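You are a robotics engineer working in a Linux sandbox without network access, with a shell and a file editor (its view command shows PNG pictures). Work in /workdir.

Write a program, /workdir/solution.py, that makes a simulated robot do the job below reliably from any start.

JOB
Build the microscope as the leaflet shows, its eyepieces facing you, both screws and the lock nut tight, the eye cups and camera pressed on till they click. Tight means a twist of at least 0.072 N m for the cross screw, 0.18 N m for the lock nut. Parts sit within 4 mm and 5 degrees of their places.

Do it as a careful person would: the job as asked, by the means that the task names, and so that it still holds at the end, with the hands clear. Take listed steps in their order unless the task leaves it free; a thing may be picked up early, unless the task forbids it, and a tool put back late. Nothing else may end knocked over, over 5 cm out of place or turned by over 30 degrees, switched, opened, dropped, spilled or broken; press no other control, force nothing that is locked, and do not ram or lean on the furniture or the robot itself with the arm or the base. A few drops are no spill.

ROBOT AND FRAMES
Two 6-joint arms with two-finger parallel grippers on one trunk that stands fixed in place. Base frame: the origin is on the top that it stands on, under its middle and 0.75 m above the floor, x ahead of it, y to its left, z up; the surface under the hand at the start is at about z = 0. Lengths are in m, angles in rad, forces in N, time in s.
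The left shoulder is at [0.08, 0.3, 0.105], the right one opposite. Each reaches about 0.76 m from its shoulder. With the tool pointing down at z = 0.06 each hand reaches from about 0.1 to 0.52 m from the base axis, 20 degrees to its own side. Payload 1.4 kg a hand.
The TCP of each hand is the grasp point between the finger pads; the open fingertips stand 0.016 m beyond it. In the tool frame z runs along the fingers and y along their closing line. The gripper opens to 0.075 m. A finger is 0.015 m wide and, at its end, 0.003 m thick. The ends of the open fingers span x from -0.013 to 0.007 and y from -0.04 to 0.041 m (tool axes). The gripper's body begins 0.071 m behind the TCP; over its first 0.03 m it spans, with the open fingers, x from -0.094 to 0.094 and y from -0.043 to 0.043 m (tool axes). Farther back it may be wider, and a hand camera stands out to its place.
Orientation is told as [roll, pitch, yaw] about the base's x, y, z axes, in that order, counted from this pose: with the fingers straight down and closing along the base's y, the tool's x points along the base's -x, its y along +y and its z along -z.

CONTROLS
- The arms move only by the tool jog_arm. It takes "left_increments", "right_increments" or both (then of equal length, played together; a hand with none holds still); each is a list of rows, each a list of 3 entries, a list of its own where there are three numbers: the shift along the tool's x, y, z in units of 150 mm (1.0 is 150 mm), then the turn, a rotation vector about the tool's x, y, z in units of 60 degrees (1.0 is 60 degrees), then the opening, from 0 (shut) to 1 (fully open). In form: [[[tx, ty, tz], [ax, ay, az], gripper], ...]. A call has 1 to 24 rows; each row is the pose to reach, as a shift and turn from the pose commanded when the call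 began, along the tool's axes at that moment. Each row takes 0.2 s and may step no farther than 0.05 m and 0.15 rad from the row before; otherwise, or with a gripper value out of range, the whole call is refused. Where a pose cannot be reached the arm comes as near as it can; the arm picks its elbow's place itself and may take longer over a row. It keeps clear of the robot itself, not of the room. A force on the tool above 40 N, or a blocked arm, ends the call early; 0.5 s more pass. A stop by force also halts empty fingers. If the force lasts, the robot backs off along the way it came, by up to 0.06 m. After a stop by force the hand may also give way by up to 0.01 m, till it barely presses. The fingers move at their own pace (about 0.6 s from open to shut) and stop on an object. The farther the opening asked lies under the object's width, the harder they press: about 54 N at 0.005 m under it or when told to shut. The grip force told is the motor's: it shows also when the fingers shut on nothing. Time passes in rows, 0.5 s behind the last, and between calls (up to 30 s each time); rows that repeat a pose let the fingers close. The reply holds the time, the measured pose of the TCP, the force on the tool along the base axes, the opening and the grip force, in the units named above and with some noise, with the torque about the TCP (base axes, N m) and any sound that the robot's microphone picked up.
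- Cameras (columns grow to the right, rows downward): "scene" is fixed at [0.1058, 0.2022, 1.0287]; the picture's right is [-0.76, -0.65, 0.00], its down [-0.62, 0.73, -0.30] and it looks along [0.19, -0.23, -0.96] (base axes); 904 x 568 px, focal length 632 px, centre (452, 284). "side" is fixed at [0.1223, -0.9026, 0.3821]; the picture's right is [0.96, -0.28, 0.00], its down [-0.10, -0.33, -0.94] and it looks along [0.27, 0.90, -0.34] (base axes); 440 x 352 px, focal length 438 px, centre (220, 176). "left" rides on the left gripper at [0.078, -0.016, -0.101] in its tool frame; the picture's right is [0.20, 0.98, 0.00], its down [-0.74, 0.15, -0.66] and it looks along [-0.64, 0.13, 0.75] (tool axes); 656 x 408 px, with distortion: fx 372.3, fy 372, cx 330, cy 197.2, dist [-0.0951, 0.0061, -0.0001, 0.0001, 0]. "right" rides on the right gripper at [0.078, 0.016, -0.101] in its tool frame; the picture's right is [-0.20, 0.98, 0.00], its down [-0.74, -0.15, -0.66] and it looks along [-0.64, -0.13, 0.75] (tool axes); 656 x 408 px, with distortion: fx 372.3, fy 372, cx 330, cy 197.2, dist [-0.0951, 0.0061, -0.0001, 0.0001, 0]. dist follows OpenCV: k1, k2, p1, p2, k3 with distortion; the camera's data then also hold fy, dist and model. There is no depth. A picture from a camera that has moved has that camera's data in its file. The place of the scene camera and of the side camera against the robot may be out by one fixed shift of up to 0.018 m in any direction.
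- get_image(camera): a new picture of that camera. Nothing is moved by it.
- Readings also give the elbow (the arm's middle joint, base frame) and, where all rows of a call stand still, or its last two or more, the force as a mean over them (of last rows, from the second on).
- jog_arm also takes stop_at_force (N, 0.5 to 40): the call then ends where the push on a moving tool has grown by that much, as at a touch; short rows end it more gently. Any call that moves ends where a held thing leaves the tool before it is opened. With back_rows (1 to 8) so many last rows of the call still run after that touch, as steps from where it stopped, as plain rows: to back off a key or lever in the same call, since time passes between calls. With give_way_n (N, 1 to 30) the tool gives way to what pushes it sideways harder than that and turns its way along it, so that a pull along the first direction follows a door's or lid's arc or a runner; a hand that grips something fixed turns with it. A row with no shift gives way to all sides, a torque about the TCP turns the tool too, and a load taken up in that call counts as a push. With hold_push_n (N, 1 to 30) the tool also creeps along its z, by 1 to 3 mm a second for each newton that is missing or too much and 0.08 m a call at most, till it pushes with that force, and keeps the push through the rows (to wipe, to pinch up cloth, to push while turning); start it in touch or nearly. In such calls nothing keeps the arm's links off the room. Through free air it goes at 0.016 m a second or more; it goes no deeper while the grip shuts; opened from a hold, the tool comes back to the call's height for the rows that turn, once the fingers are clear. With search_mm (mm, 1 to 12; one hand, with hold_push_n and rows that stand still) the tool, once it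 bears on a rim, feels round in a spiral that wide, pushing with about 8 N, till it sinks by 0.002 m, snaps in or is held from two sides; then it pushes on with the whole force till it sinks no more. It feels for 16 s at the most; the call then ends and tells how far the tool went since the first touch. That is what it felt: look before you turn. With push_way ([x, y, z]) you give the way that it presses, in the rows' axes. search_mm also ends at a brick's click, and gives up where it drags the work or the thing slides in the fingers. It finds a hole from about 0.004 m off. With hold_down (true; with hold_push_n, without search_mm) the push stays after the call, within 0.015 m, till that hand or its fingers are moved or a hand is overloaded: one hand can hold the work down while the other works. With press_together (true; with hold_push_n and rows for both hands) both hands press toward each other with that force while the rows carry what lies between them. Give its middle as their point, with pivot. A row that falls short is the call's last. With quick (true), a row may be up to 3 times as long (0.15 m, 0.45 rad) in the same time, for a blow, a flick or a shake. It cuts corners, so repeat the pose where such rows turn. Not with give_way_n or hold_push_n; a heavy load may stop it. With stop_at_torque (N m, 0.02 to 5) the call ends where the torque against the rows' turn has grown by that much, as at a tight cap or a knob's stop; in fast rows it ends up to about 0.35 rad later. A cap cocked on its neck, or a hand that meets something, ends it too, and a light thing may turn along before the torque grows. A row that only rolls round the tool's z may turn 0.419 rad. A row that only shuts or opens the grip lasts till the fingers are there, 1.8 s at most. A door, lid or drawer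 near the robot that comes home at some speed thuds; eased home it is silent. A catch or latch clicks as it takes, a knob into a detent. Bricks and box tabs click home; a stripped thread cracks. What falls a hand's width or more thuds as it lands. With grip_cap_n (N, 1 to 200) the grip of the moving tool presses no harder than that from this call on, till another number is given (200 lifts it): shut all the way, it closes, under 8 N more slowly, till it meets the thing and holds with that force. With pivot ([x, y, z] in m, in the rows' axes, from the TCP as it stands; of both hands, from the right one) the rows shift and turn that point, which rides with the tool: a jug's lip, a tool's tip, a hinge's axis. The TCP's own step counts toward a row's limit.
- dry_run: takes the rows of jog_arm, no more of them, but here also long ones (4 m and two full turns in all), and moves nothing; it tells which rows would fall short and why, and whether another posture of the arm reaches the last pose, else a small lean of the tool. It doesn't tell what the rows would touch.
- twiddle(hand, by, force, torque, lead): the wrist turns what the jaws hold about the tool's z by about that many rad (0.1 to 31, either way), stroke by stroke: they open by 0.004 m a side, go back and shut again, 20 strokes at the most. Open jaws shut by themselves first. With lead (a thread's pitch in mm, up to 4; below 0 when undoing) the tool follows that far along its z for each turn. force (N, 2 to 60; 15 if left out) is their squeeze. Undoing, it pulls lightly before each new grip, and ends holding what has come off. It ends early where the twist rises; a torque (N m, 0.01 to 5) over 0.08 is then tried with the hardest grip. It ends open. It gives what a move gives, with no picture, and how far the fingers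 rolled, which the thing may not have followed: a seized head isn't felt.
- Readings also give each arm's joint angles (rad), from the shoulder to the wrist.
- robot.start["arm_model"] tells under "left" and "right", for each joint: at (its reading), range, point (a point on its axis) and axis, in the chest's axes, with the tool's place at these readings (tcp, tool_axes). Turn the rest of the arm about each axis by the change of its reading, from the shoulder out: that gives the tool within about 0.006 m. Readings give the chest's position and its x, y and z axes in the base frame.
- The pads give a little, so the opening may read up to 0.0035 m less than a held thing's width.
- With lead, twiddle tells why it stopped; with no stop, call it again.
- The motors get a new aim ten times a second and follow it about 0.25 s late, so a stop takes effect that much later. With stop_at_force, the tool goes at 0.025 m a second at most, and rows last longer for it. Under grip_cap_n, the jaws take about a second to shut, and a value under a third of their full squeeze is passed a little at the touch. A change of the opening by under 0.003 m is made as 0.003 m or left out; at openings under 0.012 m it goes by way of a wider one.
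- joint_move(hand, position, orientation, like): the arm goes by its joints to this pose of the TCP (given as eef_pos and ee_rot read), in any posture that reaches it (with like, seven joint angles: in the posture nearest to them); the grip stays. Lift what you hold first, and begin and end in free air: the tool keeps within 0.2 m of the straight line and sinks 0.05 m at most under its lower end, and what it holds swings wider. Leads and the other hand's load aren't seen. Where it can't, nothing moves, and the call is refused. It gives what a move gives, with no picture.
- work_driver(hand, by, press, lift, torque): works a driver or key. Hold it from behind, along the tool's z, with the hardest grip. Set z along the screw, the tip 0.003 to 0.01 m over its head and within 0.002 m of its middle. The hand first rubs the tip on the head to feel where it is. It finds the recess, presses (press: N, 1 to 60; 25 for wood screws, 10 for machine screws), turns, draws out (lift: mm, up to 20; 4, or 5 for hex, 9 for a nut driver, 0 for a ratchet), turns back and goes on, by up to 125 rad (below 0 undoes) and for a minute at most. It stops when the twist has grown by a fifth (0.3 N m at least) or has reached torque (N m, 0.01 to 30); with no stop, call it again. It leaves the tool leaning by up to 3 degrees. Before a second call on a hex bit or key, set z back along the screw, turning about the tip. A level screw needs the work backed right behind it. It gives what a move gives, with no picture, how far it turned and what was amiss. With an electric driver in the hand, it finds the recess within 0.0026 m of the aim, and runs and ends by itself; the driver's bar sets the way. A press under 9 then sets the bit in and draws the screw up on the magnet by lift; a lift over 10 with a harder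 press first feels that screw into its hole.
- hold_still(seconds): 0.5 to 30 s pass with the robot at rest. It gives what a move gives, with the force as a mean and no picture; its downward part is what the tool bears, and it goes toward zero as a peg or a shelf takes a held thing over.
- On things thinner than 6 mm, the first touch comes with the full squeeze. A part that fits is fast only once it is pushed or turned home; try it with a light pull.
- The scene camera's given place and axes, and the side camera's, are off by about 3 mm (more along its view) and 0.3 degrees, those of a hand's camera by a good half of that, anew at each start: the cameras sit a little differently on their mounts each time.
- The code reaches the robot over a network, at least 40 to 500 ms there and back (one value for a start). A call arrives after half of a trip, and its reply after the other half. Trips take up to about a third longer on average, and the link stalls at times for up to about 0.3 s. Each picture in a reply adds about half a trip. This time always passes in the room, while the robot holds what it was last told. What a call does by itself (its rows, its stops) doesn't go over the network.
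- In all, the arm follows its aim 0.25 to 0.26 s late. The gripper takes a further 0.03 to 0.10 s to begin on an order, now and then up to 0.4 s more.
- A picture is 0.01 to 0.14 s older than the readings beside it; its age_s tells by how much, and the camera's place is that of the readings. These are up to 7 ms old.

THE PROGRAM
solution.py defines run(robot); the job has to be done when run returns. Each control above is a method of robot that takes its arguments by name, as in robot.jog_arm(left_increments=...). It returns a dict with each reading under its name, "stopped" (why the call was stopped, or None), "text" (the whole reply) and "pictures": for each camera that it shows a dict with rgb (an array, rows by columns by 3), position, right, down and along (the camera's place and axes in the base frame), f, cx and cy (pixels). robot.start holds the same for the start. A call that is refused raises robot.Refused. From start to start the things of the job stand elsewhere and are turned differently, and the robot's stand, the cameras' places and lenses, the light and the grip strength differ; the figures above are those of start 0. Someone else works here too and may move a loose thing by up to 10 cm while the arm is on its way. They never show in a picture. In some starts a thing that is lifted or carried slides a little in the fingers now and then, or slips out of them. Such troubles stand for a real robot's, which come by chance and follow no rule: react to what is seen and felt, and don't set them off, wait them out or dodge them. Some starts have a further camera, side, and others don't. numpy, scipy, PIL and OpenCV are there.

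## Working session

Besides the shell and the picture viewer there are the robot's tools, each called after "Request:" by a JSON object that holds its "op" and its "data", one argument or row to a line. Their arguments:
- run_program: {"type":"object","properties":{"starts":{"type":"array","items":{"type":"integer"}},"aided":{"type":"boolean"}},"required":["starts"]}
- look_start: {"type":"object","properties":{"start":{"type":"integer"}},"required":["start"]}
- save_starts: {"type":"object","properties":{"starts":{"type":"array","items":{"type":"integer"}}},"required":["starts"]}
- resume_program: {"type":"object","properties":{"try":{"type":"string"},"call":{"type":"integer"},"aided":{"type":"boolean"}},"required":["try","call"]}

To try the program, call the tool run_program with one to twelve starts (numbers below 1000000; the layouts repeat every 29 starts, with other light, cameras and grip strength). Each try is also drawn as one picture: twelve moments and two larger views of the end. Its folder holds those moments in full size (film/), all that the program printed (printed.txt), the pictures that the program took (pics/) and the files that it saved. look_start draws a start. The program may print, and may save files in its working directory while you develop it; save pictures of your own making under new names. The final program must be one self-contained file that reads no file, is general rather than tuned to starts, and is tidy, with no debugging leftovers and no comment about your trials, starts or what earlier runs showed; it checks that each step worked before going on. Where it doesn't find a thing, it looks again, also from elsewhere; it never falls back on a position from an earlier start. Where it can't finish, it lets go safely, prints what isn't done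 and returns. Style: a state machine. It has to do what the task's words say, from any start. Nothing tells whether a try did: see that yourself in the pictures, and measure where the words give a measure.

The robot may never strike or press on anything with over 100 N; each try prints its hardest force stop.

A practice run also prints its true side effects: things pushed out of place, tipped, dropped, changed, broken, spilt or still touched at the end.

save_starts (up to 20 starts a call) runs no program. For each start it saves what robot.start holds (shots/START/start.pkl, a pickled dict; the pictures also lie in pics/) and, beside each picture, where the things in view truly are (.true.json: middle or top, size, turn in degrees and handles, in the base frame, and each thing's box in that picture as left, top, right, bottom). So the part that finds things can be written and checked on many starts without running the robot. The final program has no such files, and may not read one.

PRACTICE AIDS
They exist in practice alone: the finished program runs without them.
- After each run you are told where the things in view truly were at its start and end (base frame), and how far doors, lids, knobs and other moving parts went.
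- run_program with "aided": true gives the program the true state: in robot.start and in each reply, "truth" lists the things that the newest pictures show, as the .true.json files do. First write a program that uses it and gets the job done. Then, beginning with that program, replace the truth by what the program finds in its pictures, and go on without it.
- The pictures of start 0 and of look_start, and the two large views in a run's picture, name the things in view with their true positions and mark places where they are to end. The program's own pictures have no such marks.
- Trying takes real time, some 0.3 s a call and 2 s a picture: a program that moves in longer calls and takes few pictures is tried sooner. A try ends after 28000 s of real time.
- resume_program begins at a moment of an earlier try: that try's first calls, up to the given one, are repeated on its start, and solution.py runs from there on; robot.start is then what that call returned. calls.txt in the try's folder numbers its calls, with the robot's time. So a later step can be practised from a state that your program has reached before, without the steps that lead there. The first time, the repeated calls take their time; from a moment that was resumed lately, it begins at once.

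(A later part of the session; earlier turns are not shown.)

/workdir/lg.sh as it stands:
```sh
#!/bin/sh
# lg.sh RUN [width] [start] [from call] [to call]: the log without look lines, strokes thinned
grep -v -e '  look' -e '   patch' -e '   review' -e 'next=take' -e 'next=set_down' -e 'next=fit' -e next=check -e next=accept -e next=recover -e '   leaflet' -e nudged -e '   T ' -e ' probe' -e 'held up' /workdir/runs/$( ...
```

```bash
cd /workdir; cat src/l_fit.py src/j_arm.py
```

```text
from k_hands import *
# ---------------------------------------------------------------------------------------------
# Fitting a held part into or over its seat.


class Fitting:
    ASIDE = np.array([(0, 0), (0, 0), (0.9, 0), (-0.9, 0), (0, 0.9), (0, -0.9), (0, 0)]) * MM

    def __init__(self, hands, step, carrier, stance):
        self.hands, self.world, self.step, self.carrier, self.stance = hands, hands.world, step, carrier, stance
        self.arm = hands.arms[stance.hand]
        self.thing, self.view = self.arm.held, None
        self.seat = step.seat @ min(step.kind.turns, key=lambda turn: norm(carrier.T @ step.seat @ turn - stance.T))

    @property
    def axis(self):
        return (self.carrier.T @ self.seat)[:3, 2]

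    def goal(self, height, aside=(0, 0)):
        return self.carrier.T @ self.seat @ shift(*aside, height) @ ry(self.step.tilt) @ inv(self.thing.local)

    def offset(self):
        return twist(inv(self.carrier.T @ self.seat) @ self.thing.T)

    def look(self):
        """Near its seat, a part's shadow may be taken for it."""
        self.view = self.hands.look_at_load(self.arm, True)

    def slipped(self):
        slip = twist(self.thing.local @ self.stance.grip.T)
        return norm(slip[:3]) > (3 * MM if self.stance.grip.squash else 7 * MM) or abs(slip[4]) > 12 * DEG

    def look_in_touch(self):
        """The wrist bends under a load, and the part may slide in the fingers."""
        tool = self.arm.tool
        tool.loosen(40 * tool.wobble())
        self.thing.loosen(loosely(self.thing.shape, 0.4 * MM, 0.7))
        self.carrier.loosen(self.carrier.play / 2)
        self.look()
        tool.loosen(40 * tool.wobble())

    def is_below(self, height):
        """Whether the part is seen to be in line with its seat and lower than a height."""
        self.look_in_touch()
        offset = self.offset()
        note("seen", offset - [0, 0, self.step.depth, 0, 0, 0], self.arm.force, height * 1000)
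        strayed = self.carrier.spins and (self.view.lacks(self.carrier, 0.35) or offset[2] < -4 * MM)
        return offset[2] < height and norm(offset[:2]) < 4 * MM and not strayed

    def insert(self):
        arm, step = self.arm, self.step
        self.world.clicked = self.world.thudded = False
        arm.travel(arm.joints_for(self.goal(step.depth + HOVER)))
        view = self.hands.look_at_load(arm)
        note("load", self.thing.kind.name, view.quality.get(self.thing, 0.0), twist(self.thing.local @ self.stance.grip.T))
        if not view.lacks(self.thing, 0.3) and not self.slipped():
            arm.settle(self.goal(step.depth + HOVER), 2 * MM, self.thing.local[:3, 3], self.axis)
            if step.tilt:
                return self.dip()
            free = arm.force
            for attempt, aside in enumerate(self.ASIDE):
                self.hover(aside)
                if (arm.force - free) @ self.axis > 11:
                    break
                if self.enter(attempt) and self.slide():
                    return
                self.back_off(9 * MM)
                if self.slipped():
                    break
            self.back_off(HOVER)
        if self.slipped():
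            raise Trouble("the %s has slid in the fingers" % step.name)
        self.world.refused.append((arm.hand, arm.tool.q))
        raise Trouble("the %s does not go in" % step.name)

    def back_off(self, height):
        self.arm.glide([pose(self.axis * max(self.step.depth + height - self.offset()[2], height / 2)) @ self.arm.tool.T], 4 * MM)
        self.look_in_touch()

    def hover(self, aside):
        arm, depth = self.arm, self.step.depth
        arm.glide([self.goal(depth + 5 * MM, aside)], 4 * MM)
        for k in range(3):
            self.look()
            if k and norm(self.offset()[:2] - aside) < 0.45 * MM:
                break
            arm.settle(self.goal(depth + 2.7 * MM, aside), 0.3 * MM, self.thing.local[:3, 3], self.axis)
        note("hover", self.offset(), np.sqrt(np.diag(self.thing.doubt(self.carrier))), arm.force)

    def dip(self):
        """Dips the low edge of a flat part into its seat and pushes it against the seat's wall, which centres it."""
        self.hover(np.array([-2.5, 0]) * MM)
        self.arm.keep_aim(self.arm.tool.T)
        self.arm.glide([self.goal(self.step.depth + z * MM, (x * MM, 0)) for x, z in ((-2.5, -0.3), (0, -1.3), (3, -2.5))], 1 * MM)
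        self.look_in_touch()
        note("dipped", self.offset(), self.arm.force)

    def enter(self, attempt):
        """Brings the part's end into the seat. A part that stops on the rim is moved round on it, unless the seat would spin."""
        arm, step = self.arm, self.step
        way = min(step.depth - step.short, 5 * MM)
        arm.keep_aim(arm.tool.T)
        arm.glide([pose(self.axis * (step.depth - way - 2 * MM - self.offset()[2])) @ arm.tool.T], 1.5 * MM)
        note("probe", self.offset() - [0, 0, step.depth, 0, 0, 0], arm.force)
        height = step.depth - 0.55 * way
        if self.is_below(height):
            return True
        if self.carrier.spins and self.axis[2] < 0.9 or self.stance.grip.squash:
            return False
        self.wiggle(2 * MM)
        if self.is_below(height):
            return True
        if self.stance.grip.T[2, 3] < 45 * MM and step.depth > 10.5 * MM or attempt > 4:
            self.feel_round(3)
            return self.is_below(height)
        return False

    def wiggle(self, radius):
        """Moves the part round in small circles under the light push that it has."""
        arm, (x, y) = self.arm, (self.carrier.T @ self.seat)[:3, :2].T
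        turns = [(radius * min(k / 6, 1, (19 - k) / 2), k * math.pi / 4) for k in range(1, 20)]
        arm.play([pose(r * (x * math.cos(a) + y * math.sin(a))) @ arm.aim for r, a in turns])
        note("wiggled")

    def feel_round(self, millimetres):
        arm = self.arm
        arm.play([arm.aim] * 2, hold_push_n=6, push_way=(arm.aim[:3, :3].T @ -self.axis).tolist(), search_mm=millimetres)
        arm.aim = arm.told

    def slide(self):
        """Takes the part the rest of the way, and tells whether it got there. A long seat guides the part by itself."""
        arm, step = self.arm, self.step
        while self.offset()[2] > step.short + 0.018:
            height = self.offset()[2]
            arm.glide([pose(-self.axis * min(0.03, height - step.short - 0.008)) @ arm.tool.T], 6 * MM)
            self.look_in_touch()
            note("slid", self.offset(), arm.force)
            if self.offset()[2] > height - 5 * MM:
                return height < min(0.045, step.depth - 0.02)
        if step.depth > 0.03:
            arm.glide([pose(-self.axis * (self.offset()[2] + 2 * MM)) @ arm.tool.T], 3 * MM)
            self.look_in_touch()
            return True
        if self.offset()[2] > step.short + 8 * MM:
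            arm.glide([self.goal(step.short + 5 * MM)], 3 * MM)
            if not self.is_below(step.short + 9 * MM):
                return False
        arm.glide([self.goal(step.short - 2 * MM)], 3 * MM)
        return self.is_below(step.short + (2.5 if not step.clicks else 3.4 if self.axis[2] < 0.9 else 5) * MM)

    def straighten(self):
        """Turns a part that is in its seat to the right heading."""
        for _ in range(3):
            place = apply(self.thing.T, (0, 0, 0))
            self.arm.glide([about(place, nudge(np.r_[0, 0, 0, -self.axis * self.offset()[5]])) @ self.arm.tool.T], 2 * MM)
            self.arm.keep_aim(self.arm.tool.T)
            self.look_in_touch()
            note("straightened", self.offset(), self.arm.force)
            if abs(self.offset()[5]) < 1 * DEG:
                break

    def let_go(self):
        """A part that spins would be turned by a wrist that springs back, so the hand first eases off."""
        arm, step = self.arm, self.step
        if step.spins:
            arm.glide([pose(self.axis * 0.5 * MM) @ arm.tool.T])
        self.hands.release(arm, self.stance, self.carrier)
        step.place(self.thing, self.carrier)
        self.hands.withdraw(arm, self.stance)


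class Pressing:
    """Presses a part that sits on the head home with the fingertips."""

    OPENING, FORCES = 26 * MM, (5, 9, 13, 17, 21, 25, 29)

    def __init__(self, hands, step, thing):
        self.hands, self.step, self.thing, self.astray = hands, step, thing, False
        stances = Planner(hands.world, thing).in_place()
        if not stances:
            raise Stuck("no hand has room to press the %s" % step.name)
        stance = min(stances, key=lambda s: s.cost + 10 * max(0.05 - self.room(s), 0) + 2 * abs((s.T @ s.grip.T)[:3, 2] @ thing.parent.T[:3, 0]))
        note("pressing", desc(stance), self.room(stance))
        self.arm = hands.use(stance.hand)
        thing.relabel(stance.T)
        corners = apply(stance.grip.T, TIP_CORNERS)
        tip = np.average(corners, 0, np.exp(-corners[:, 2] / MM))
        self.touch = pose(UP * thing.shape.high[2] - tip) @ stance.grip.T

    def room(self, stance):
        """How far the command stays from the joints' limits in a firm push."""
        tool = self.hands.world.tools[stance.hand]
        q = tool.rough_joints(stance.T @ shift(0, 0, 0.015) @ stance.grip.T)
        return -1.0 if q is None else joint_room(q + tool.leading(q, FINGERTIP, -24 * stance.T[:3, 2]))

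    def goal(self, height):
        return self.thing.T @ shift(0, 0, height) @ self.touch

    def look(self):
        tool, head = self.arm.tool, self.thing.parent
        tool.loosen(40 * tool.wobble())
        head.loosen(head.play / 2)
        self.astray = self.hands.look(self.arm.hand).lacks(self.thing, 0.3)

    def run(self):
        """The fingertips creep ahead under the push, so each new try starts farther back."""
        arm, creep = self.arm, np.zeros(3)
        arm.travel(arm.joints_for(self.goal(HOVER + 8 * MM)), self.OPENING)
        for _ in range(3):
            aside = -creep * min(1, 11 * MM / (norm(creep) + 1e-9))
            for height, tolerance in ((12 * MM, 1.5 * MM), (4 * MM, 0.7 * MM)):
                self.hands.look(arm.hand)
                arm.glide([pose(aside) @ self.goal(height)], 5 * MM)
                arm.settle(pose(aside) @ self.goal(height), tolerance, FINGERTIP, self.thing.T[:3, 2])
            creep = self.push(aside) - aside
            if self.hands.world.clicked or self.astray or norm(creep) < 6 * MM:
                break
        arm.glide([self.goal(HOVER + 8 * MM)])

    def push(self, aside):
        """Pushes harder and harder till the click is heard, and tells where on the part the fingertips were then.

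        The push aims at the head's axis, or the head would spin."""
        arm, world = self.arm, self.hands.world
        start, axis, place = pose(aside) @ self.goal(-1 * MM), self.thing.T[:3, 2], self.thing.T[:3, 3]
        inward = unit((self.thing.parent.T[:3, 3] - apply(start, FINGERTIP)) * (1, 1, 0))
        way, against, pushes = inward * norm(axis[:2]) - UP * axis[2], np.zeros(3), []
        for force in self.FORCES:
            pushes += [arm.command(pose(against) @ start, way * (force - less)) for less in (4, 2, 0)]
            going = arm.play(pushes[-3:] + pushes[-1:] * 2)
            self.look()
            drift, spot = self.thing.T[:3, 3] - place, apply(arm.tool.T - self.goal(0), FINGERTIP)
            drift, spot = (v - axis * (axis @ v) for v in (drift, spot))
            against -= 0.7 * drift
            note("pressed", force, self.step.offset(self.thing), drift * 1000, spot * 1000, arm.force)
            if world.clicked or self.astray or not going or max(norm(drift), norm(spot)) > 10 * MM:
                break
        arm.play(pushes[::-2] + [arm.command(pose(axis * height) @ start) for height in (0, 4 * MM, 10 * MM, 15 * MM)])
        return spot
from i_plan import *
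# ---------------------------------------------------------------------------------------------
# Moving an arm. Goals are true poses of the tool; what is sent is in terms of its readings.

FULL = 75 * MM


class Trouble(Exception):
    """Something has not gone as planned."""

    weight = 1


class Stuck(Trouble):
    """No way to go on is found among the things as they are believed to stand."""

    weight = 4


class Lost(Trouble):
    """A thing is not where it was believed to be."""

    def __init__(self, thing):
        super().__init__("the %s is not in its place" % thing.kind.name)
        self.thing = thing


class Arm:
    def __init__(self, robot, world, hand):
        self.robot, self.world, self.hand, self.tool = robot, world, hand, world.tools[hand]
        self.aim = self.told = told_pose(robot.start, hand)
        self.opening, self.cap, self.reply, self.holding = FULL, 200, robot.start, 0.0
        self.lead, self.camera_offsets, self.grasp = np.zeros(6), [], None
        self.read_picture(robot.start["pictures"][hand])

    def read_picture(self, data):
        """A picture's camera data are a newer reading of the pose, with a small fixed offset."""
        T = camera_pose(data) @ inv(MOUNT[self.hand])
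        self.camera_offsets.append(T[:3, 3] - told_pose(self.reply, self.hand)[:3, 3])
        self.told = pose(-np.median(self.camera_offsets, 0)) @ T
        self.tool.read(self.told)

    @property
    def held(self):
        return next((thing for thing in self.world.known() if thing.parent is self.tool), None)

    @property
    def force(self):
        return np.array(self.reply[self.hand + "_wrist_force"])

    def play(self, goals, **options):
        """Sends poses as rows, and tells whether all of them were played."""
        poses = [self.aim]
        for T in goals:
            x = twist(inv(poses[-1]) @ T)
            n = int(max(norm(x[:3]) / 0.045, norm(x[3:]) / 0.14)) + 1
            poses += [poses[-1] @ nudge(x * (i + 1) / n) for i in range(n)]
        for k in range(1, len(poses), 20):
            steps = [twist(inv(self.aim) @ T) for T in poses[k:k + 20]]
            rows = [[(x[:3] / 0.15).tolist(), (x[3:] / (60 * DEG)).tolist(), self.opening / FULL] for x in steps]
            self.reply = self.robot.jog_arm(**{self.hand + "_increments": rows}, **options)
            azimuths = np.array([wrist_azimuth(self.hand, T) for T in poses[k:k + 20]])
            swings = [a for a in azimuths[-1] - azimuths if abs(a) > 0.6 * DEG]
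            self.aim, self.told = poses[k:k + 20][-1], told_pose(self.reply, self.hand)
            self.tool.read(self.told, swings[-1] if swings else 0.0)
            self.tool.width = self.reply[self.hand + "_gripper_width"]
            self.world.listen(self.reply)
            slack = self.reply[self.hand + "_grip_force"] < 0.6
            if self.held and (self.tool.width < self.holding - 4 * MM or self.grasp.squash and slack):
                self.aim = self.told
                raise Lost(self.held)
            if self.reply["stopped"] or "out of reach" in self.reply["text"] or "would meet" in self.reply["text"]:
                self.aim = self.told
                return False
        return True

    def joints_for(self, T):
        q = self.tool.joints_for(T)
        if joint_room(q) < -0.03:
            raise Trouble("the %s arm does not reach" % self.hand)
        return q

    def command(self, T, push=None):
        """The pose to ask for so that the tool truly comes to T, and there pushes with the fingertips if it is to."""
        q = self.joints_for(T)
        X = forward(self.hand, q if push is None else np.clip(q + self.tool.leading(q, FINGERTIP, push), JOINT_LOW, JOINT_HIGH))
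        return pose(X[:3, 3] + self.lead[:3], rotation(self.lead[3:]) @ X[:3, :3])

    def glide(self, goals, pace=0.01, **options):
        """Goes along straight lines through the goals, by pace metres a row."""
        poses = []
        for start, T in zip([self.tool.T] + goals, goals):
            x = twist(inv(start) @ T)
            n = int(max(norm(x[:3]) / pace, norm(x[3:]) / min(10 * pace, 0.12))) + 1
            poses += [self.command(between(start, T, (k + 1) / n)) for k in range(n)]
        return self.play(poses, **options)

    def settle(self, T, tolerance, point=(0, 0, 0), axis=UP):
        """Creeps to T till a point of the tool is within tolerance of its place there, and less nearly along an axis.

        Small shifts come out more exactly than turns do, so the tool is turned only where it has to be.
        Where something holds it up, it doesn't push on."""
        tries = []
        for _ in range(8):
            q, place = self.joints_for(T), apply(self.told, point)
            X = forward(self.hand, q)
            error, turn = apply(X, point) - place, rotvec(X[:3, :3] @ self.told[:3, :3].T)
            turn = 0.8 * turn * (norm(turn) > 0.5 * DEG + 5 * tolerance)
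            if norm(error - 0.5 * axis * (axis @ error)) < tolerance and not turn.any() or norm(self.aim[:3, 3] - X[:3, 3]) > 0.025:
                break
            tries.append((norm(error), self.aim))
            if len(tries) > 2 and 1 * MM < tries[-1][0] > 0.6 * tries[-3][0]:
                note("   held up", error * 1000)
                self.play([tries[-3][1]])
                break
            swing = wrist_azimuth(self.hand, pose(error) @ self.told) - self.tool.q[0]
            q[0] += (self.tool.slack + math.copysign(Tool.PLAY, swing)) * (abs(swing) > 0.04 * DEG)
            if not self.play([pose(apply(forward(self.hand, q), point) - place) @ about(place, nudge(np.r_[0, 0, 0, turn])) @ self.aim]):
                break
        self.keep_aim(T)

    def keep_aim(self, T):
        """Takes the present command as the one that brings the tool to T."""
        X = forward(self.hand, self.joints_for(T))
        self.lead = np.r_[self.aim[:3, 3] - X[:3, 3], rotvec(self.aim[:3, :3] @ X[:3, :3].T)]

    def travel(self, q, opening=None, floor=0.0):
        """Goes to these joint readings. Empty fingers take up an opening where they have room for it: before, after or in between."""
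        space = Space(self.world, self.hand, self.world.obstacles(self.held), floor=floor)
        stop, widths = None, np.linspace(self.opening, self.opening if opening is None or self.held else opening, 5)
        if abs(widths[-1] - widths[0]) > 1 * MM:
            stop = next((p for p in (self.tool.q, q) if min(space.gaps(p, width)[0] for width in widths) > 7 * MM), PARK[self.hand])
            if stop is not self.tool.q:
                self.follow(space, stop)
            self.grip(opening)
        if stop is not q:
            self.follow(space, q)

    def follow(self, space, q):
        """Goes to these joint readings on a path that is clear of everything."""
        held = self.held
        path = space.path(self.tool.q, q, self.tool.width, held and apply(held.local, held.kind.skin))
        if path is None:
            self.world.refused.append((self.hand, q))
            raise Trouble("the %s arm finds no free path" % self.hand)
        poses, start = [], inverse(self.hand, self.aim)
        for a, b in zip([self.tool.q if start is None else start] + path, path):
            poses += joint_rows(self.hand, a, b)
        self.lead = np.zeros(6)
        if not self.play(poses) and np.abs(self.tool.q - q).max() > 0.06:
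            self.world.refused.append((self.hand, q))
            raise Trouble("the %s arm was stopped on its way" % self.hand)
        self.aim = between(self.aim, self.told, 0.25)

    def grip(self, opening, cap=None, then=(), **options):
        """Opens or shuts the fingers, then goes on through some poses. Gives the width."""
        self.opening = opening
        if cap is not None and cap != self.cap:
            self.cap = options["grip_cap_n"] = cap
        self.play([self.aim, *then], **options)
        return self.tool.width


def joint_rows(hand, a, b):
    """Tool poses along a line of joint angles, with a gentle start and end."""
    frames = [forward(hand, a + (b - a) * s) for s in np.linspace(0, 1, 13)]
    steps = np.array([twist(inv(A) @ B) for A, B in zip(frames, frames[1:])])
    rows = 12 * max(np.linalg.norm(steps[:, :3], axis=1).max() / 0.04, np.linalg.norm(steps[:, 3:], axis=1).max() / 0.125)
    speeds = np.r_[0.25, 0.6, np.ones(max(math.ceil(rows - 1.7), 0)), 0.55, 0.22, 0.08] if rows > 0.35 else np.ones(1)
    return [forward(hand, a + (b - a) * s) for s in np.cumsum(speeds) / speeds.sum()]
```

```bash
cd /workdir; cat src/m_turn.py; sed -n 1,287p src/g_world.py
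```

```text
from l_fit import *
# ---------------------------------------------------------------------------------------------
# Running a screw or a nut down. The tool can't stand upright over either, so the leaning hand
# pinches the head and swings round the thread's axis, stroke by stroke. Its pads are the clutch.


class Swing:
    """A way to hold a head, and the angles round its axis between which the hand is free to go."""

    def __init__(self, hand, lean, flip):
        self.hand, self.lean, self.flip, self.first, self.last = hand, lean, flip, 0.0, 0.0

    @property
    def middle(self):
        return (self.first + self.last) / 2

    @property
    def size(self):
        return self.first - self.last

    def shortened(self, size):
        swing, half = copy.copy(self), min(size, self.size) / 2
        swing.first, swing.last = self.middle + half, self.middle - half
        return swing


class Turning:
    def __init__(self, hands, step, carrier, thing):
        self.hands, self.step, self.carrier, self.thing = hands, step, carrier, thing
        self.head, self.thread = step.kind.shape.solids[-1], step.thread
        self.opening = 2 * self.head.outer[0] + 6 * MM
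        self.arm = None

    def goal(self, swing, angle, height):
        """The tool's pose, with the fingers' lowest corner on the axis, for a head that stands so high."""
        corner = self.head.T[2, 3] - self.head.height + max(height, 0) + self.thread.over
        return (self.carrier.T @ self.step.seat @ rz(angle) @ shift(0, 0, corner)
                @ ry(-swing.lean) @ DOWN @ rz(swing.flip) @ mm(6 if swing.flip else -7, 0, -16))

    def plan(self, ignored=()):
        """The swing that is longest, and easy on the joints."""
        planner, angles, options = Planner(self.hands.world, self.thing, ignored), np.arange(360, 0, -4) * DEG, []

        def free(swing, angle):
            poses = [self.goal(swing, angle, height) for height in (2 * MM, self.thread.travel + 8 * MM)]
            return (all(planner.strain(swing.hand, T) < math.inf for T in poses)
                    and planner.crowding(swing.hand, poses, self.opening + 7 * MM) < math.inf)

        for swing in [Swing(hand, lean * DEG, flip) for hand in HANDS for lean in (*LEANS[1:-1], 15, 54) for flip in (0, math.pi)]:
            marks = [free(swing, angle) for angle in angles] * 2
            count, k = max(((marks[k:k + 30] + [False]).index(False), k) for k in range(len(angles)))
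            swing.first, swing.last = angles[k], angles[k] - (count - 1) * 4 * DEG
            options.append((count * (1 if swing.hand == "right" else 0.7) - 3 * swing.lean, swing))
        return max(options, key=lambda option: option[0])[1]

    def clearing(self):
        """An errand that takes a part away, if the swing is short and would be clearly longer for it."""
        world = self.hands.world
        loose, now = world.movable(), self.plan()
        swing = now if now.size > 22 * DEG else self.plan(loose)
        note("swing", now.size / DEG, swing.size / DEG)
        if swing.size - now.size < 10 * DEG:
            return None
        tool = world.tools[swing.hand]
        balls = np.vstack([tool.balls(tool.rough_joints(self.goal(swing, angle, 2 * MM)), self.opening + 7 * MM)
                           for angle in np.linspace(swing.first, swing.last, 8)])
        return removal(world, [thing for thing in loose if thing is not self.thing and touches(thing, balls, BODY_GAP)], balls)

    def approach(self, swing, height):
        """Brings the open fingers to the head, at the start of the swing."""
        arm, middle = self.hands.use(swing.hand), swing.middle
        arm.travel(arm.joints_for(self.goal(swing, middle, height + HOVER)), self.opening)
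        for level, tolerance in ((height + 9 * MM, 1 * MM), (max(height, 4 * MM), 0.6 * MM)):
            self.hands.look(arm.hand, self.thing)
            arm.glide([self.goal(swing, middle, level)], 3 * MM)
            arm.settle(self.goal(swing, middle, level), tolerance, FINGERTIP)
        arm.glide([self.goal(swing, angle, height) for angle in np.linspace(middle, swing.first, 6)], 0.012)

    def rows(self, swing, height, push=0.0):
        angles = np.linspace(swing.first, swing.last, int(swing.size / 0.135) + 2)
        return [self.arm.command(shift(0, 0, -push * (angle < swing.first)) @ self.goal(swing, angle, height)) for angle in angles]

    def holds_head(self):
        return abs(self.arm.tool.width - 2 * self.head.outer[0]) < 2.5 * MM

    def stroke(self, swing, height):
        """Pinches the head, swings ahead, lets go and swings back. Gives the angle swung, or None if the head was missed.

        The first strokes push the thread home. The twist is heeded only from the last one on, since side loads show in it too."""
        arm, each, lead = self.arm, self.thread.advance(swing.size), self.arm.lead
        rows = self.rows(swing, height, 1.5 * MM * (height > self.thread.travel - 3 * each))
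        arm.grip(0, self.thread.squeeze, rows[1:], **{"stop_at_torque": self.thread.twist} if height < each else {})
        stopped, held = arm.reply["stopped"], self.holds_head()
        angle = norm(twist(inv(self.goal(swing, swing.first, height)) @ arm.tool.T)[3:]) if stopped else swing.size
        note("  stroke", height * 1e3, arm.tool.width, arm.force, np.array(arm.reply[arm.hand + "_wrist_torque"]), twist(inv(self.goal(swing, swing.last, height)) @ arm.tool.T))
        reached = min(range(len(rows)), key=lambda k: norm(rows[k] - arm.aim))
        arm.grip(self.opening, then=rows[max(reached - 1, 0)::-1])
        error = apply(self.goal(swing, swing.first, height), FINGERTIP) - apply(arm.tool.T, FINGERTIP)
        arm.lead = np.clip(lead + np.r_[0.3 * error[:2], np.zeros(4)], -0.02, 0.02)
        if not held or norm(error) > 4 * MM or stopped and "torque" not in stopped:
            note("  missed", held, error * 1e3, stopped)
            return None
        return angle

    def leave(self, swing, height):
        self.thing.reset(self.carrier, self.step.seat @ shift(0, 0, max(height, 0)), spread(np.array([0.1, 0.1, 1.5]) * MM, 0.1))
        self.arm.glide([self.goal(swing, swing.first, height + 7 * MM), self.goal(swing, swing.middle, height + HOVER)], 6 * MM)

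    def run_down(self, swing, height):
        """Turns till two strokes running are cut short or one misses. Gives the head's height and whether it was the former."""
        self.approach(swing, height)
        short = 0
        for _ in range(40):
            angle = self.stroke(swing, height)
            if angle is None:
                break
            height, short = max(height - self.thread.advance(angle), 0.0), (short + 1) * (angle < 0.7 * swing.size)
            if short == 2:
                break
        self.leave(swing, height)
        return height, short == 2

    def pull_tight(self, swing):
        """Lets the pads slip on the head in two short strokes, and tells whether they had hold of it."""
        arm, held = self.arm, []
        swing = swing.shortened(24 * DEG)
        self.approach(swing, 0.0)
        rows, lead = self.rows(swing, 0.0), arm.lead
        for _ in range(2):
            arm.grip(0, self.thread.squeeze)
            held.append(self.holds_head() and arm.play(rows[1:]))
            note("  firm", held[-1], arm.tool.width, arm.force, np.array(arm.reply[arm.hand + "_wrist_torque"]), twist(inv(self.goal(swing, swing.last, 0)) @ arm.tool.T))
            arm.grip(self.opening, then=rows[-2::-1] if held[-1] else rows[:1])
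        arm.lead = lead
        self.leave(swing, 0.0)
        return any(held)

    def run(self, again):
        """Runs the head down till it meets the twist and is seen to be down, then pulls it tight."""
        swing = self.plan()
        if swing.size < 10 * DEG:
            raise Stuck("no hand has room to turn the %s" % self.step.name)
        self.arm = self.hands.arms[swing.hand]
        height = float(np.clip(self.step.offset(self.thing)[2], 0, self.thread.travel)) if again else self.thread.travel
        for _ in range(10):
            height, met = self.run_down(swing, height)
            if met:
                self.hands.examine(self.thing, self.step, 1)
                height = float(np.clip(self.step.offset(self.thing)[2], 0, self.thread.travel))
                if height < 1.8 * MM and self.pull_tight(swing):
                    return
        raise Trouble("the %s does not get tight" % self.step.name)
from f_belief import *
# ---------------------------------------------------------------------------------------------
# The things on the table, followed from picture to picture.

HOVER = 17 * MM
SEEN, LIKELY, SURE = 0.45, 1.3, 1.55


def on_table(T, metres, degrees):
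    """The covariance of a thing that rests on the table and may slide and turn there."""
    A = adjoint(inv(T) @ shift(T[0, 3], T[1, 3], 0))
    return A @ spread((metres, metres, 0.05 * MM), np.array([0.03, 0.03, degrees])) @ A.T


def loosely(shape, metres, degrees):
    """The covariance of a thing that may shift any way and turn about its middle."""
    A = adjoint(pose(shape.centre))
    return A @ spread(metres, degrees) @ A.T


def misheading(base):
    """The turn that makes the base face the robot."""
    return (math.pi / 2 - yaw_of(base.T)) % (2 * math.pi) - math.pi


class Thing(Frame):
    """A part or fixture.

    grain is the finest pixel size at which its kind has been checked and worth the best match found then.
    play is how it may move in its seat, and rise the way by which it comes free.
    misses counts the pictures that have lacked it since it was last seen. Once it has been lost, it may have fallen over."""

    def __init__(self, belief, kind):
        super().__init__(belief, None, np.eye(4), np.zeros((6, 6)))
        self.kind, self.shape, self.known, self.grain, self.worth = kind, kind.shape, False, math.inf, 0.0
        self.play, self.rise, self.misses, self.fallen = np.zeros((6, 6)), UP * HOVER, 0, False

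    @property
    def rests(self):
        return self.kind.rests if self.fallen else self.kind.rests[:1]

    @property
    def loose(self):
        return self.parent is None and not any(getattr(other, "parent", None) is self for other in self.belief.members)

    @property
    def spins(self):
        return self.play[5, 5] > (2 * DEG) ** 2

    def spin(self):
        """The covariance of an unnoticed turn in its seat."""
        return np.diag(np.eye(6)[5] * self.play[5, 5])

    def put(self, T, metres, degrees):
        self.reset(None, T, on_table(T, metres, degrees if self.kind.has_heading(T) else 0.1))
        self.known, self.rise, self.misses = True, UP * HOVER, 0

    def relabel(self, T):
        """Takes a pose that leaves the thing alike as its pose."""
        A, P = adjoint(inv(T) @ self.T), self.belief.P
        self.local = self.local @ inv(self.T) @ T
        P[self.slot] = A @ P[self.slot]
        P[:, self.slot] = P[:, self.slot] @ A.T

    def nudged(self):
        """The covariance of an unnoticed push or slip."""
        if self.parent is None:
            return on_table(self.T, 5 * MM, 6 if self.kind.has_heading(self.T) else 0.1)
        return loosely(self.shape, 3 * MM, np.array([4, 4, 6 if self.kind.folds else 0.1]))


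class View:
    """A picture, the camera that took it, and how well each thing was seen in it."""

    def __init__(self, picture, camera):
        self.picture, self.camera = picture, camera
        self.quality, self.amount = {}, {}

    def shows(self, thing):
        return self.quality.get(thing, 0.0) > SEEN

    def lacks(self, thing, quality=SEEN):
        return thing in self.quality and self.amount[thing] > 20 and self.quality[thing] <= quality


ROBOT = [(STAND, np.eye(4))] + [(ARM_FOOT, shift(x, y, 0)) for x, y, _ in ROOT.values()]


def note(*words):
    pass


def desc(stance):
    return ""


class Table:
    """A map of where the table has been seen bare, where something unknown lies on it, and how smooth it has looked."""

    CELL, CORNER, SIZE, CLUTTER = 5 * MM, np.array([-0.06, -0.9]), (160, 300), 0.028

    def __init__(self):
        self.points = np.c_[np.indices(self.SIZE).reshape(2, -1).T * self.CELL + self.CORNER, np.zeros(np.prod(self.SIZE))]
        self.bare, self.taken = np.zeros(self.SIZE, bool), np.zeros(self.SIZE, bool)
        self.room, self.smoothness = np.ones(self.SIZE), np.zeros(self.SIZE, int)

    def spacing(self, mask):
        return cv2.distanceTransform(mask.astype(np.uint8), cv2.DIST_L2, 5).clip(0, 200) * self.CELL

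    def around(self, things):
        """The cells under and next to these things."""
        named = np.zeros(self.SIZE, np.uint8)
        for thing in things:
            cells = (apply(thing.T, thing.kind.skin)[:, :2] - self.CORNER) / self.CELL
            cv2.fillConvexPoly(named, cv2.convexHull(np.round(cells[:, ::-1]).astype(np.int32)), 1)
        return self.spacing(named == 0) <= 0.02

    def mark(self, bare, taken, marred, things):
        self.smoothness = np.clip(self.smoothness + np.where(marred, -2, bare).reshape(self.SIZE), -3, 1)
        self.bare |= bare.reshape(self.SIZE)
        self.taken = (self.taken | taken.reshape(self.SIZE)) & ~self.around(things)
        self.room = self.spacing(self.bare | ~self.taken)

    def vacate(self, thing):
        """Where a part has stood, another can stand."""
        self.smoothness[self.around([thing])] = 1

    def distances(self, points):
        """How far points are from the table and from the unknown things on it."""
        i, j = np.clip(np.round((points[:, :2] - self.CORNER) / self.CELL).astype(int), 0, np.array(self.SIZE) - 1).T
        return np.minimum(points[:, 2], np.hypot(self.room[i, j], np.maximum(points[:, 2] - self.CLUTTER, 0)))

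    def clear_points(self, radius):
        x, y, _ = self.points.T
        return self.points[(self.spacing(self.smoothness > 0).ravel() > radius) & (x > 0.05) & (x < 0.62)][::3]

    def shun(self, point):
        self.smoothness[(np.linalg.norm(self.points[:, :2] - point[:2], axis=1) < 0.02).reshape(self.SIZE)] = -3


class World:
    def __init__(self, start):
        self.belief = Belief()
        self.tools = {hand: Tool(self.belief, hand, inverse(hand, told_pose(start, hand))) for hand in HANDS}
        self.cameras = {hand: tool.camera for hand, tool in self.tools.items()}
        self.cameras["scene"] = Frame(self.belief, None, camera_pose(start["pictures"]["scene"]), spread(10 * MM, 0.5))
        self.things = [Thing(self.belief, kind) for kind in [BASE, *(step.kind for step in STEPS), BLOCK, LEAFLET, LEAFLET]]
        self.base, self.table, self.refused, self.mirages = self.things[0], Table(), [], []
        self.clicked = self.thudded = False
        self.rng = np.random.default_rng(0)
        self.blanks = {hand: Picture(start["pictures"][hand]) for hand in HANDS}

    def listen(self, reply):
        heard = " ".join(line for line in reply["text"].splitlines() if line.startswith("heard"))
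        self.clicked |= "click" in heard or "snap" in heard
        self.thudded |= "thud" in heard

    def refuses(self, hand, q):
        """Whether an attempt has failed at about these joint angles."""
        return any(hand == other and np.abs(q - p).max() < 0.2 for other, p in self.refused)

    def doubt_in(self, thing):
        """Gives up a thing's place. It will take a better match to find it there again."""
        thing.known = False
        self.mirages.append((thing.kind, thing.T[:3, 3]))

    def worth_needed(self, kind, T):
        count = sum(other is kind and norm(place - T[:3, 3]) < 0.02 for other, place in self.mirages)
        return min(LIKELY + 0.08 * count, SURE)

    def doubtful(self):
        return [thing for thing in self.movable() if thing.worth < SURE]

    def known(self):
        return [thing for thing in self.things if thing.known]

    def movable(self):
        return [thing for thing in self.known() if thing.loose and thing.kind.grips]

    def built(self):
        return [thing for thing in self.known() if thing is self.base or isinstance(thing.parent, Thing)]

    def coming(self, kind):
        """The shapes and poses of the parts that are still to be built on before the last one of a kind is fetched."""
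        poses, bodies = {"base": self.base.T @ rz(misheading(self.base) * self.askance())}, []
        for step in STEPS[:max(k for k, step in enumerate(STEPS) if step.kind is kind)]:
            poses[step.name] = poses[step.carrier] @ step.seat
            bodies.append((step.kind.shape, poses[step.name]))
        return bodies[len(self.built()) - 1:]

    def askance(self):
        """Whether the base has to be turned to face the robot."""
        return abs(misheading(self.base)) > 16 * DEG

    def may_hold(self, place):
        """Whether a place is near enough to the base for a part of its kit to lie there."""
        return abs(place[1] - self.base.T[1, 3]) < 0.52 if self.base.known else place[1] < 0.45

    def obstacles(self, without=None):
        """The shapes and poses of the known things. Where the next kit's leaflet has not been made out, it is given room."""
        bodies = [(thing.shape, thing.T) for thing in self.known() if thing is not without]
        if self.base.known and not any(thing.known and not self.may_hold(thing.T[:3, 3]) for thing in self.things[-2:]):
            bodies.append((LEAFLET.shape, shift(0.52, self.base.T[1, 3] + 0.72, 0)))
        return bodies

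    def unknown_height(self):
        """How high the tallest part stands that has not been found."""
        return max([t.shape.high[2] for t in self.things[:-3] if not t.known], default=0.0)

    def hide_fingers(self, picture, hand, opening):
        for hull in finger_hulls(hand, opening):
            picture.cover(apply(inv(self.cameras[hand].local), hull), 4, picture.free)

    def blank(self, hand, opening):
        """A picture that only tells which part of a hand camera's view the fingers leave free."""
        picture = copy.copy(self.blanks[hand])
        picture.free = picture.free.copy()
        self.hide_fingers(picture, hand, opening)
        return picture

    def view(self, data, name):
        """Makes a view of a camera's picture, with the robot masked out."""
        picture, camera = Picture(data), self.cameras[name]
        back = inv(camera.T)
        for hand, tool in self.tools.items():
            if hand == name:
                self.hide_fingers(picture, hand, tool.width)
            else:
                picture.cover_balls(moved(back, tool.balls(tool.q, tool.width)))
        return View(picture, camera)

    def fit(self, view, thing, extra=0.0):
        back = inv(view.camera.T)
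        bodies = [(t.shape, t.T) for t in [thing] + [t for t in view.amount if t is not thing and t.known]] + ROBOT
        return Fit(view.picture, [(shape, back @ T) for shape, T in bodies], thing.doubt(view.camera) + extra)

    def observe(self, view, thing, steady=False):
        """Fits a thing to a view and corrects the belief by it. A steady thing is sought farther off only if it isn't seen."""
        best, tool = self.fit(view, thing), view.camera.parent
        view.amount[thing] = best.amount
        if best.amount < 6:
            return
        may_stray = best.amount > (60 if thing is self.base else 15) and not isinstance(thing.parent, Thing)
        if best.solve().quality < (SEEN if steady else 0.7) and may_stray:
            wide = self.fit(view, thing, thing.nudged()).solve()
            moves = best.edges.jacobian(view.picture, best.guess) @ (wide.x - best.x)
            if wide.quality > max(best.quality + 0.15, 0.7 if steady else 0.55) and np.abs(moves).max() > 2.5:
                note("  nudged", thing.kind.name, best.quality, wide.quality, wide.x)
                thing.loosen(thing.nudged())
                if tool and not any(view.shows(t) and t.parent is not tool for t in view.quality):
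                    tool.loosen(6 * tool.wobble())
                best = wide
        view.quality[thing] = best.quality if best.misfit < 40 else 0.0
        thing.misses += best.amount > 40 and best.quality < 0.25
        if view.shows(thing):
            thing.misses = 0
            self.belief.observe(thing.against(view.camera)[1], *best.information())

    def seek(self, view, thing, poses, doubt):
        """Tries a thing that is seen badly, together with what rides on it, at other poses against its parent."""
        local, group = thing.local, [thing] + [t for t in view.amount if t.parent is thing]
        carried = [adjoint(inv(t.T) @ thing.T) for t in group]
        share = (thing.doubt(thing.parent) + doubt) @ np.linalg.pinv(thing.doubt(view.camera) + doubt)
        now = np.average([view.quality.get(t, 0.0) for t in group], weights=[view.amount.get(t, 0.0) + 1 for t in group])
        found = [(max(0.55, now + 0.15), None)]
        for thing.local in poses:
            fits = [self.fit(view, t, A @ doubt @ A.T) for t, A in zip(group, carried)]
            seen = [fit.solve() for fit in fits if fit.amount > 15]
            if seen:
                quality = np.average([fit.quality for fit in seen], weights=[fit.amount for fit in seen])
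                found.append((quality, thing.local @ nudge(share @ fits[0].x) if fits[0] in seen else thing.local))
        quality, T = max(found, key=lambda f: f[0])
        thing.local = local if T is None else T
        note("  sought", thing.kind.name, now, max([f[0] for f in found[1:]], default=0), twist(inv(local) @ thing.local))
        if T is not None:
            thing.loosen(doubt)
            for t in group:
                self.observe(view, t)

    def follow(self, view, steady=None):
        """Fits the known things to a view, the plainest first."""
        back = inv(view.camera.T)
        view.amount = {t: 0.0 for t in self.known() if view.picture.may_show(apply(back @ t.T, t.shape.centre), t.shape.radius)}
        amounts = {t: self.fit(view, t).amount * (3 if t.kind is BASE else 1) for t in view.amount if t.kind is not LEAFLET}
        for thing in sorted(amounts, key=lambda t: -amounts[t]):
            self.observe(view, thing, thing is steady)
        return view
```

```bash
cd /workdir; ./lg.sh 071 150 1 303 356 | grep -v "look \|^[0-9]* *!" | head -40; tail -12 runs/071_start27/log.txt | cut -c1-160; grep -n "^25[5-9]\|^26\|^27[0-7]" runs/071_start27/log.txt | cut -c1-150 | head -20
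```

```text
303   stroke 1.832 0.0076 [-6.7 -2.9 -0.4] [-0.08 -0.13 0.08] [-0.0 -0.9 0.7|-0.3 -0.0 -0.3]
341   stroke 0.072 0.0076 [-1.8 -0.4 -0.4] [-0.08 -0.06 0.02] [-1.6 -1.0 -0.3|-0.7 -0.8 -0.4]
308     rest [5.9e-05 -0.000276 1] 1.37
308    rests long spacer 1.466 1.466 [-1.73e-05 -4.71e-05 1] [-1.73e-05 -4.71e-05 1]
308 UPRIGHT long spacer [0.245 -0.0753 0.035] [([0.24, -0.078, 0.035], -150.0, 180)]
312   look colum:124/0.73 nut:86/0.73 lamp:69/0.86 space:19/0.92
314   look lamp:103/0.90 colum:92/0.77 nut:74/0.70 space:13/0.95
318 grip lock nut 0.0307 [-0.4 -0.7 1.2|-0.2 0.2 0.1]
319 DROP noq lock nut
321   look colum:82/0.74 lamp:78/0.92 nut:23/0.83
321 load lock nut [0.5 0.0 -1.3|0.0 -0.1 -0.0]
323 put lock nut [0.1 0.1 1.3|0.2 0.3 -0.3]
327   look colum:113/0.67 nut:87/0.79 lamp:57/0.87 space:14/0.95
330 == checkpoint stage disc next=None t=692 cpu=85
66:26   nudged screw 0.5559 0.7836 [-0.1 -1.5 -0.6|1.3 0.0 -0.1]
67:26   look base:63/0.92 block:114/0.92 camer:114/0.78 eyepi:88/0.81 tube:43/0.76 cup:28/0.86 screw:21/0.78
68:26    review eyepiece 1.68 1.73
69:26    review camera tube 1.212 1.262
207:255   look arm:459/0.13 block:53/0.83
208:255    rests focus arm 0.6521 0.6521 [6.19e-06 6.54e-06 1] [6.19e-06 6.54e-06 1]
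209:255 CHECKED focus arm True [6.19e-06 6.54e-06 1] [([0.071, -0.083, 0.049], 47.0, 22)]
210:257   look arm:466/0.13 block:51/0.90
211:257    rests focus arm 0.6955 0.6955 [6.19e-06 6.53e-06 1] [6.19e-06 6.53e-06 1]
212:259   look arm:460/0.13 block:49/0.83
213:259    rests focus arm 0.691 0.691 [6.19e-06 6.53e-06 1] [6.19e-06 6.53e-06 1]
214:261   look arm:460/0.15 block:44/0.85
215:261    rests focus arm 0.6872 0.6872 [6.19e-06 6.53e-06 1] [6.19e-06 6.53e-06 1]
216:263   look arm:451/0.13 block:41/0.91
217:263    rests focus arm 0.6556 0.6556 [6.18e-06 6.52e-06 1] [6.18e-06 6.52e-06 1]
218:265   look arm:451/0.14 block:41/0.91
219:265    rests focus arm 0.6695 0.6695 [6.18e-06 6.52e-06 1] [6.18e-06 6.52e-06 1]
220:268   nudged screw 0.3959 0.8151 [0.1 2.3 0.4|-1.9 -0.0 0.2]
221:268   look base:393/0.93 arm:234/0.16 cup:158/0.79 space:136/0.55 disc:81/0.98 screw:31/0.82 clip:14/0.92 lamp:7/0.98
222:270   look base:330/0.96 arm:280/0.18 cup:172/0.77 space:141/0.58 disc:82/0.97 screw:34/0.83 clip:10/0.92
```

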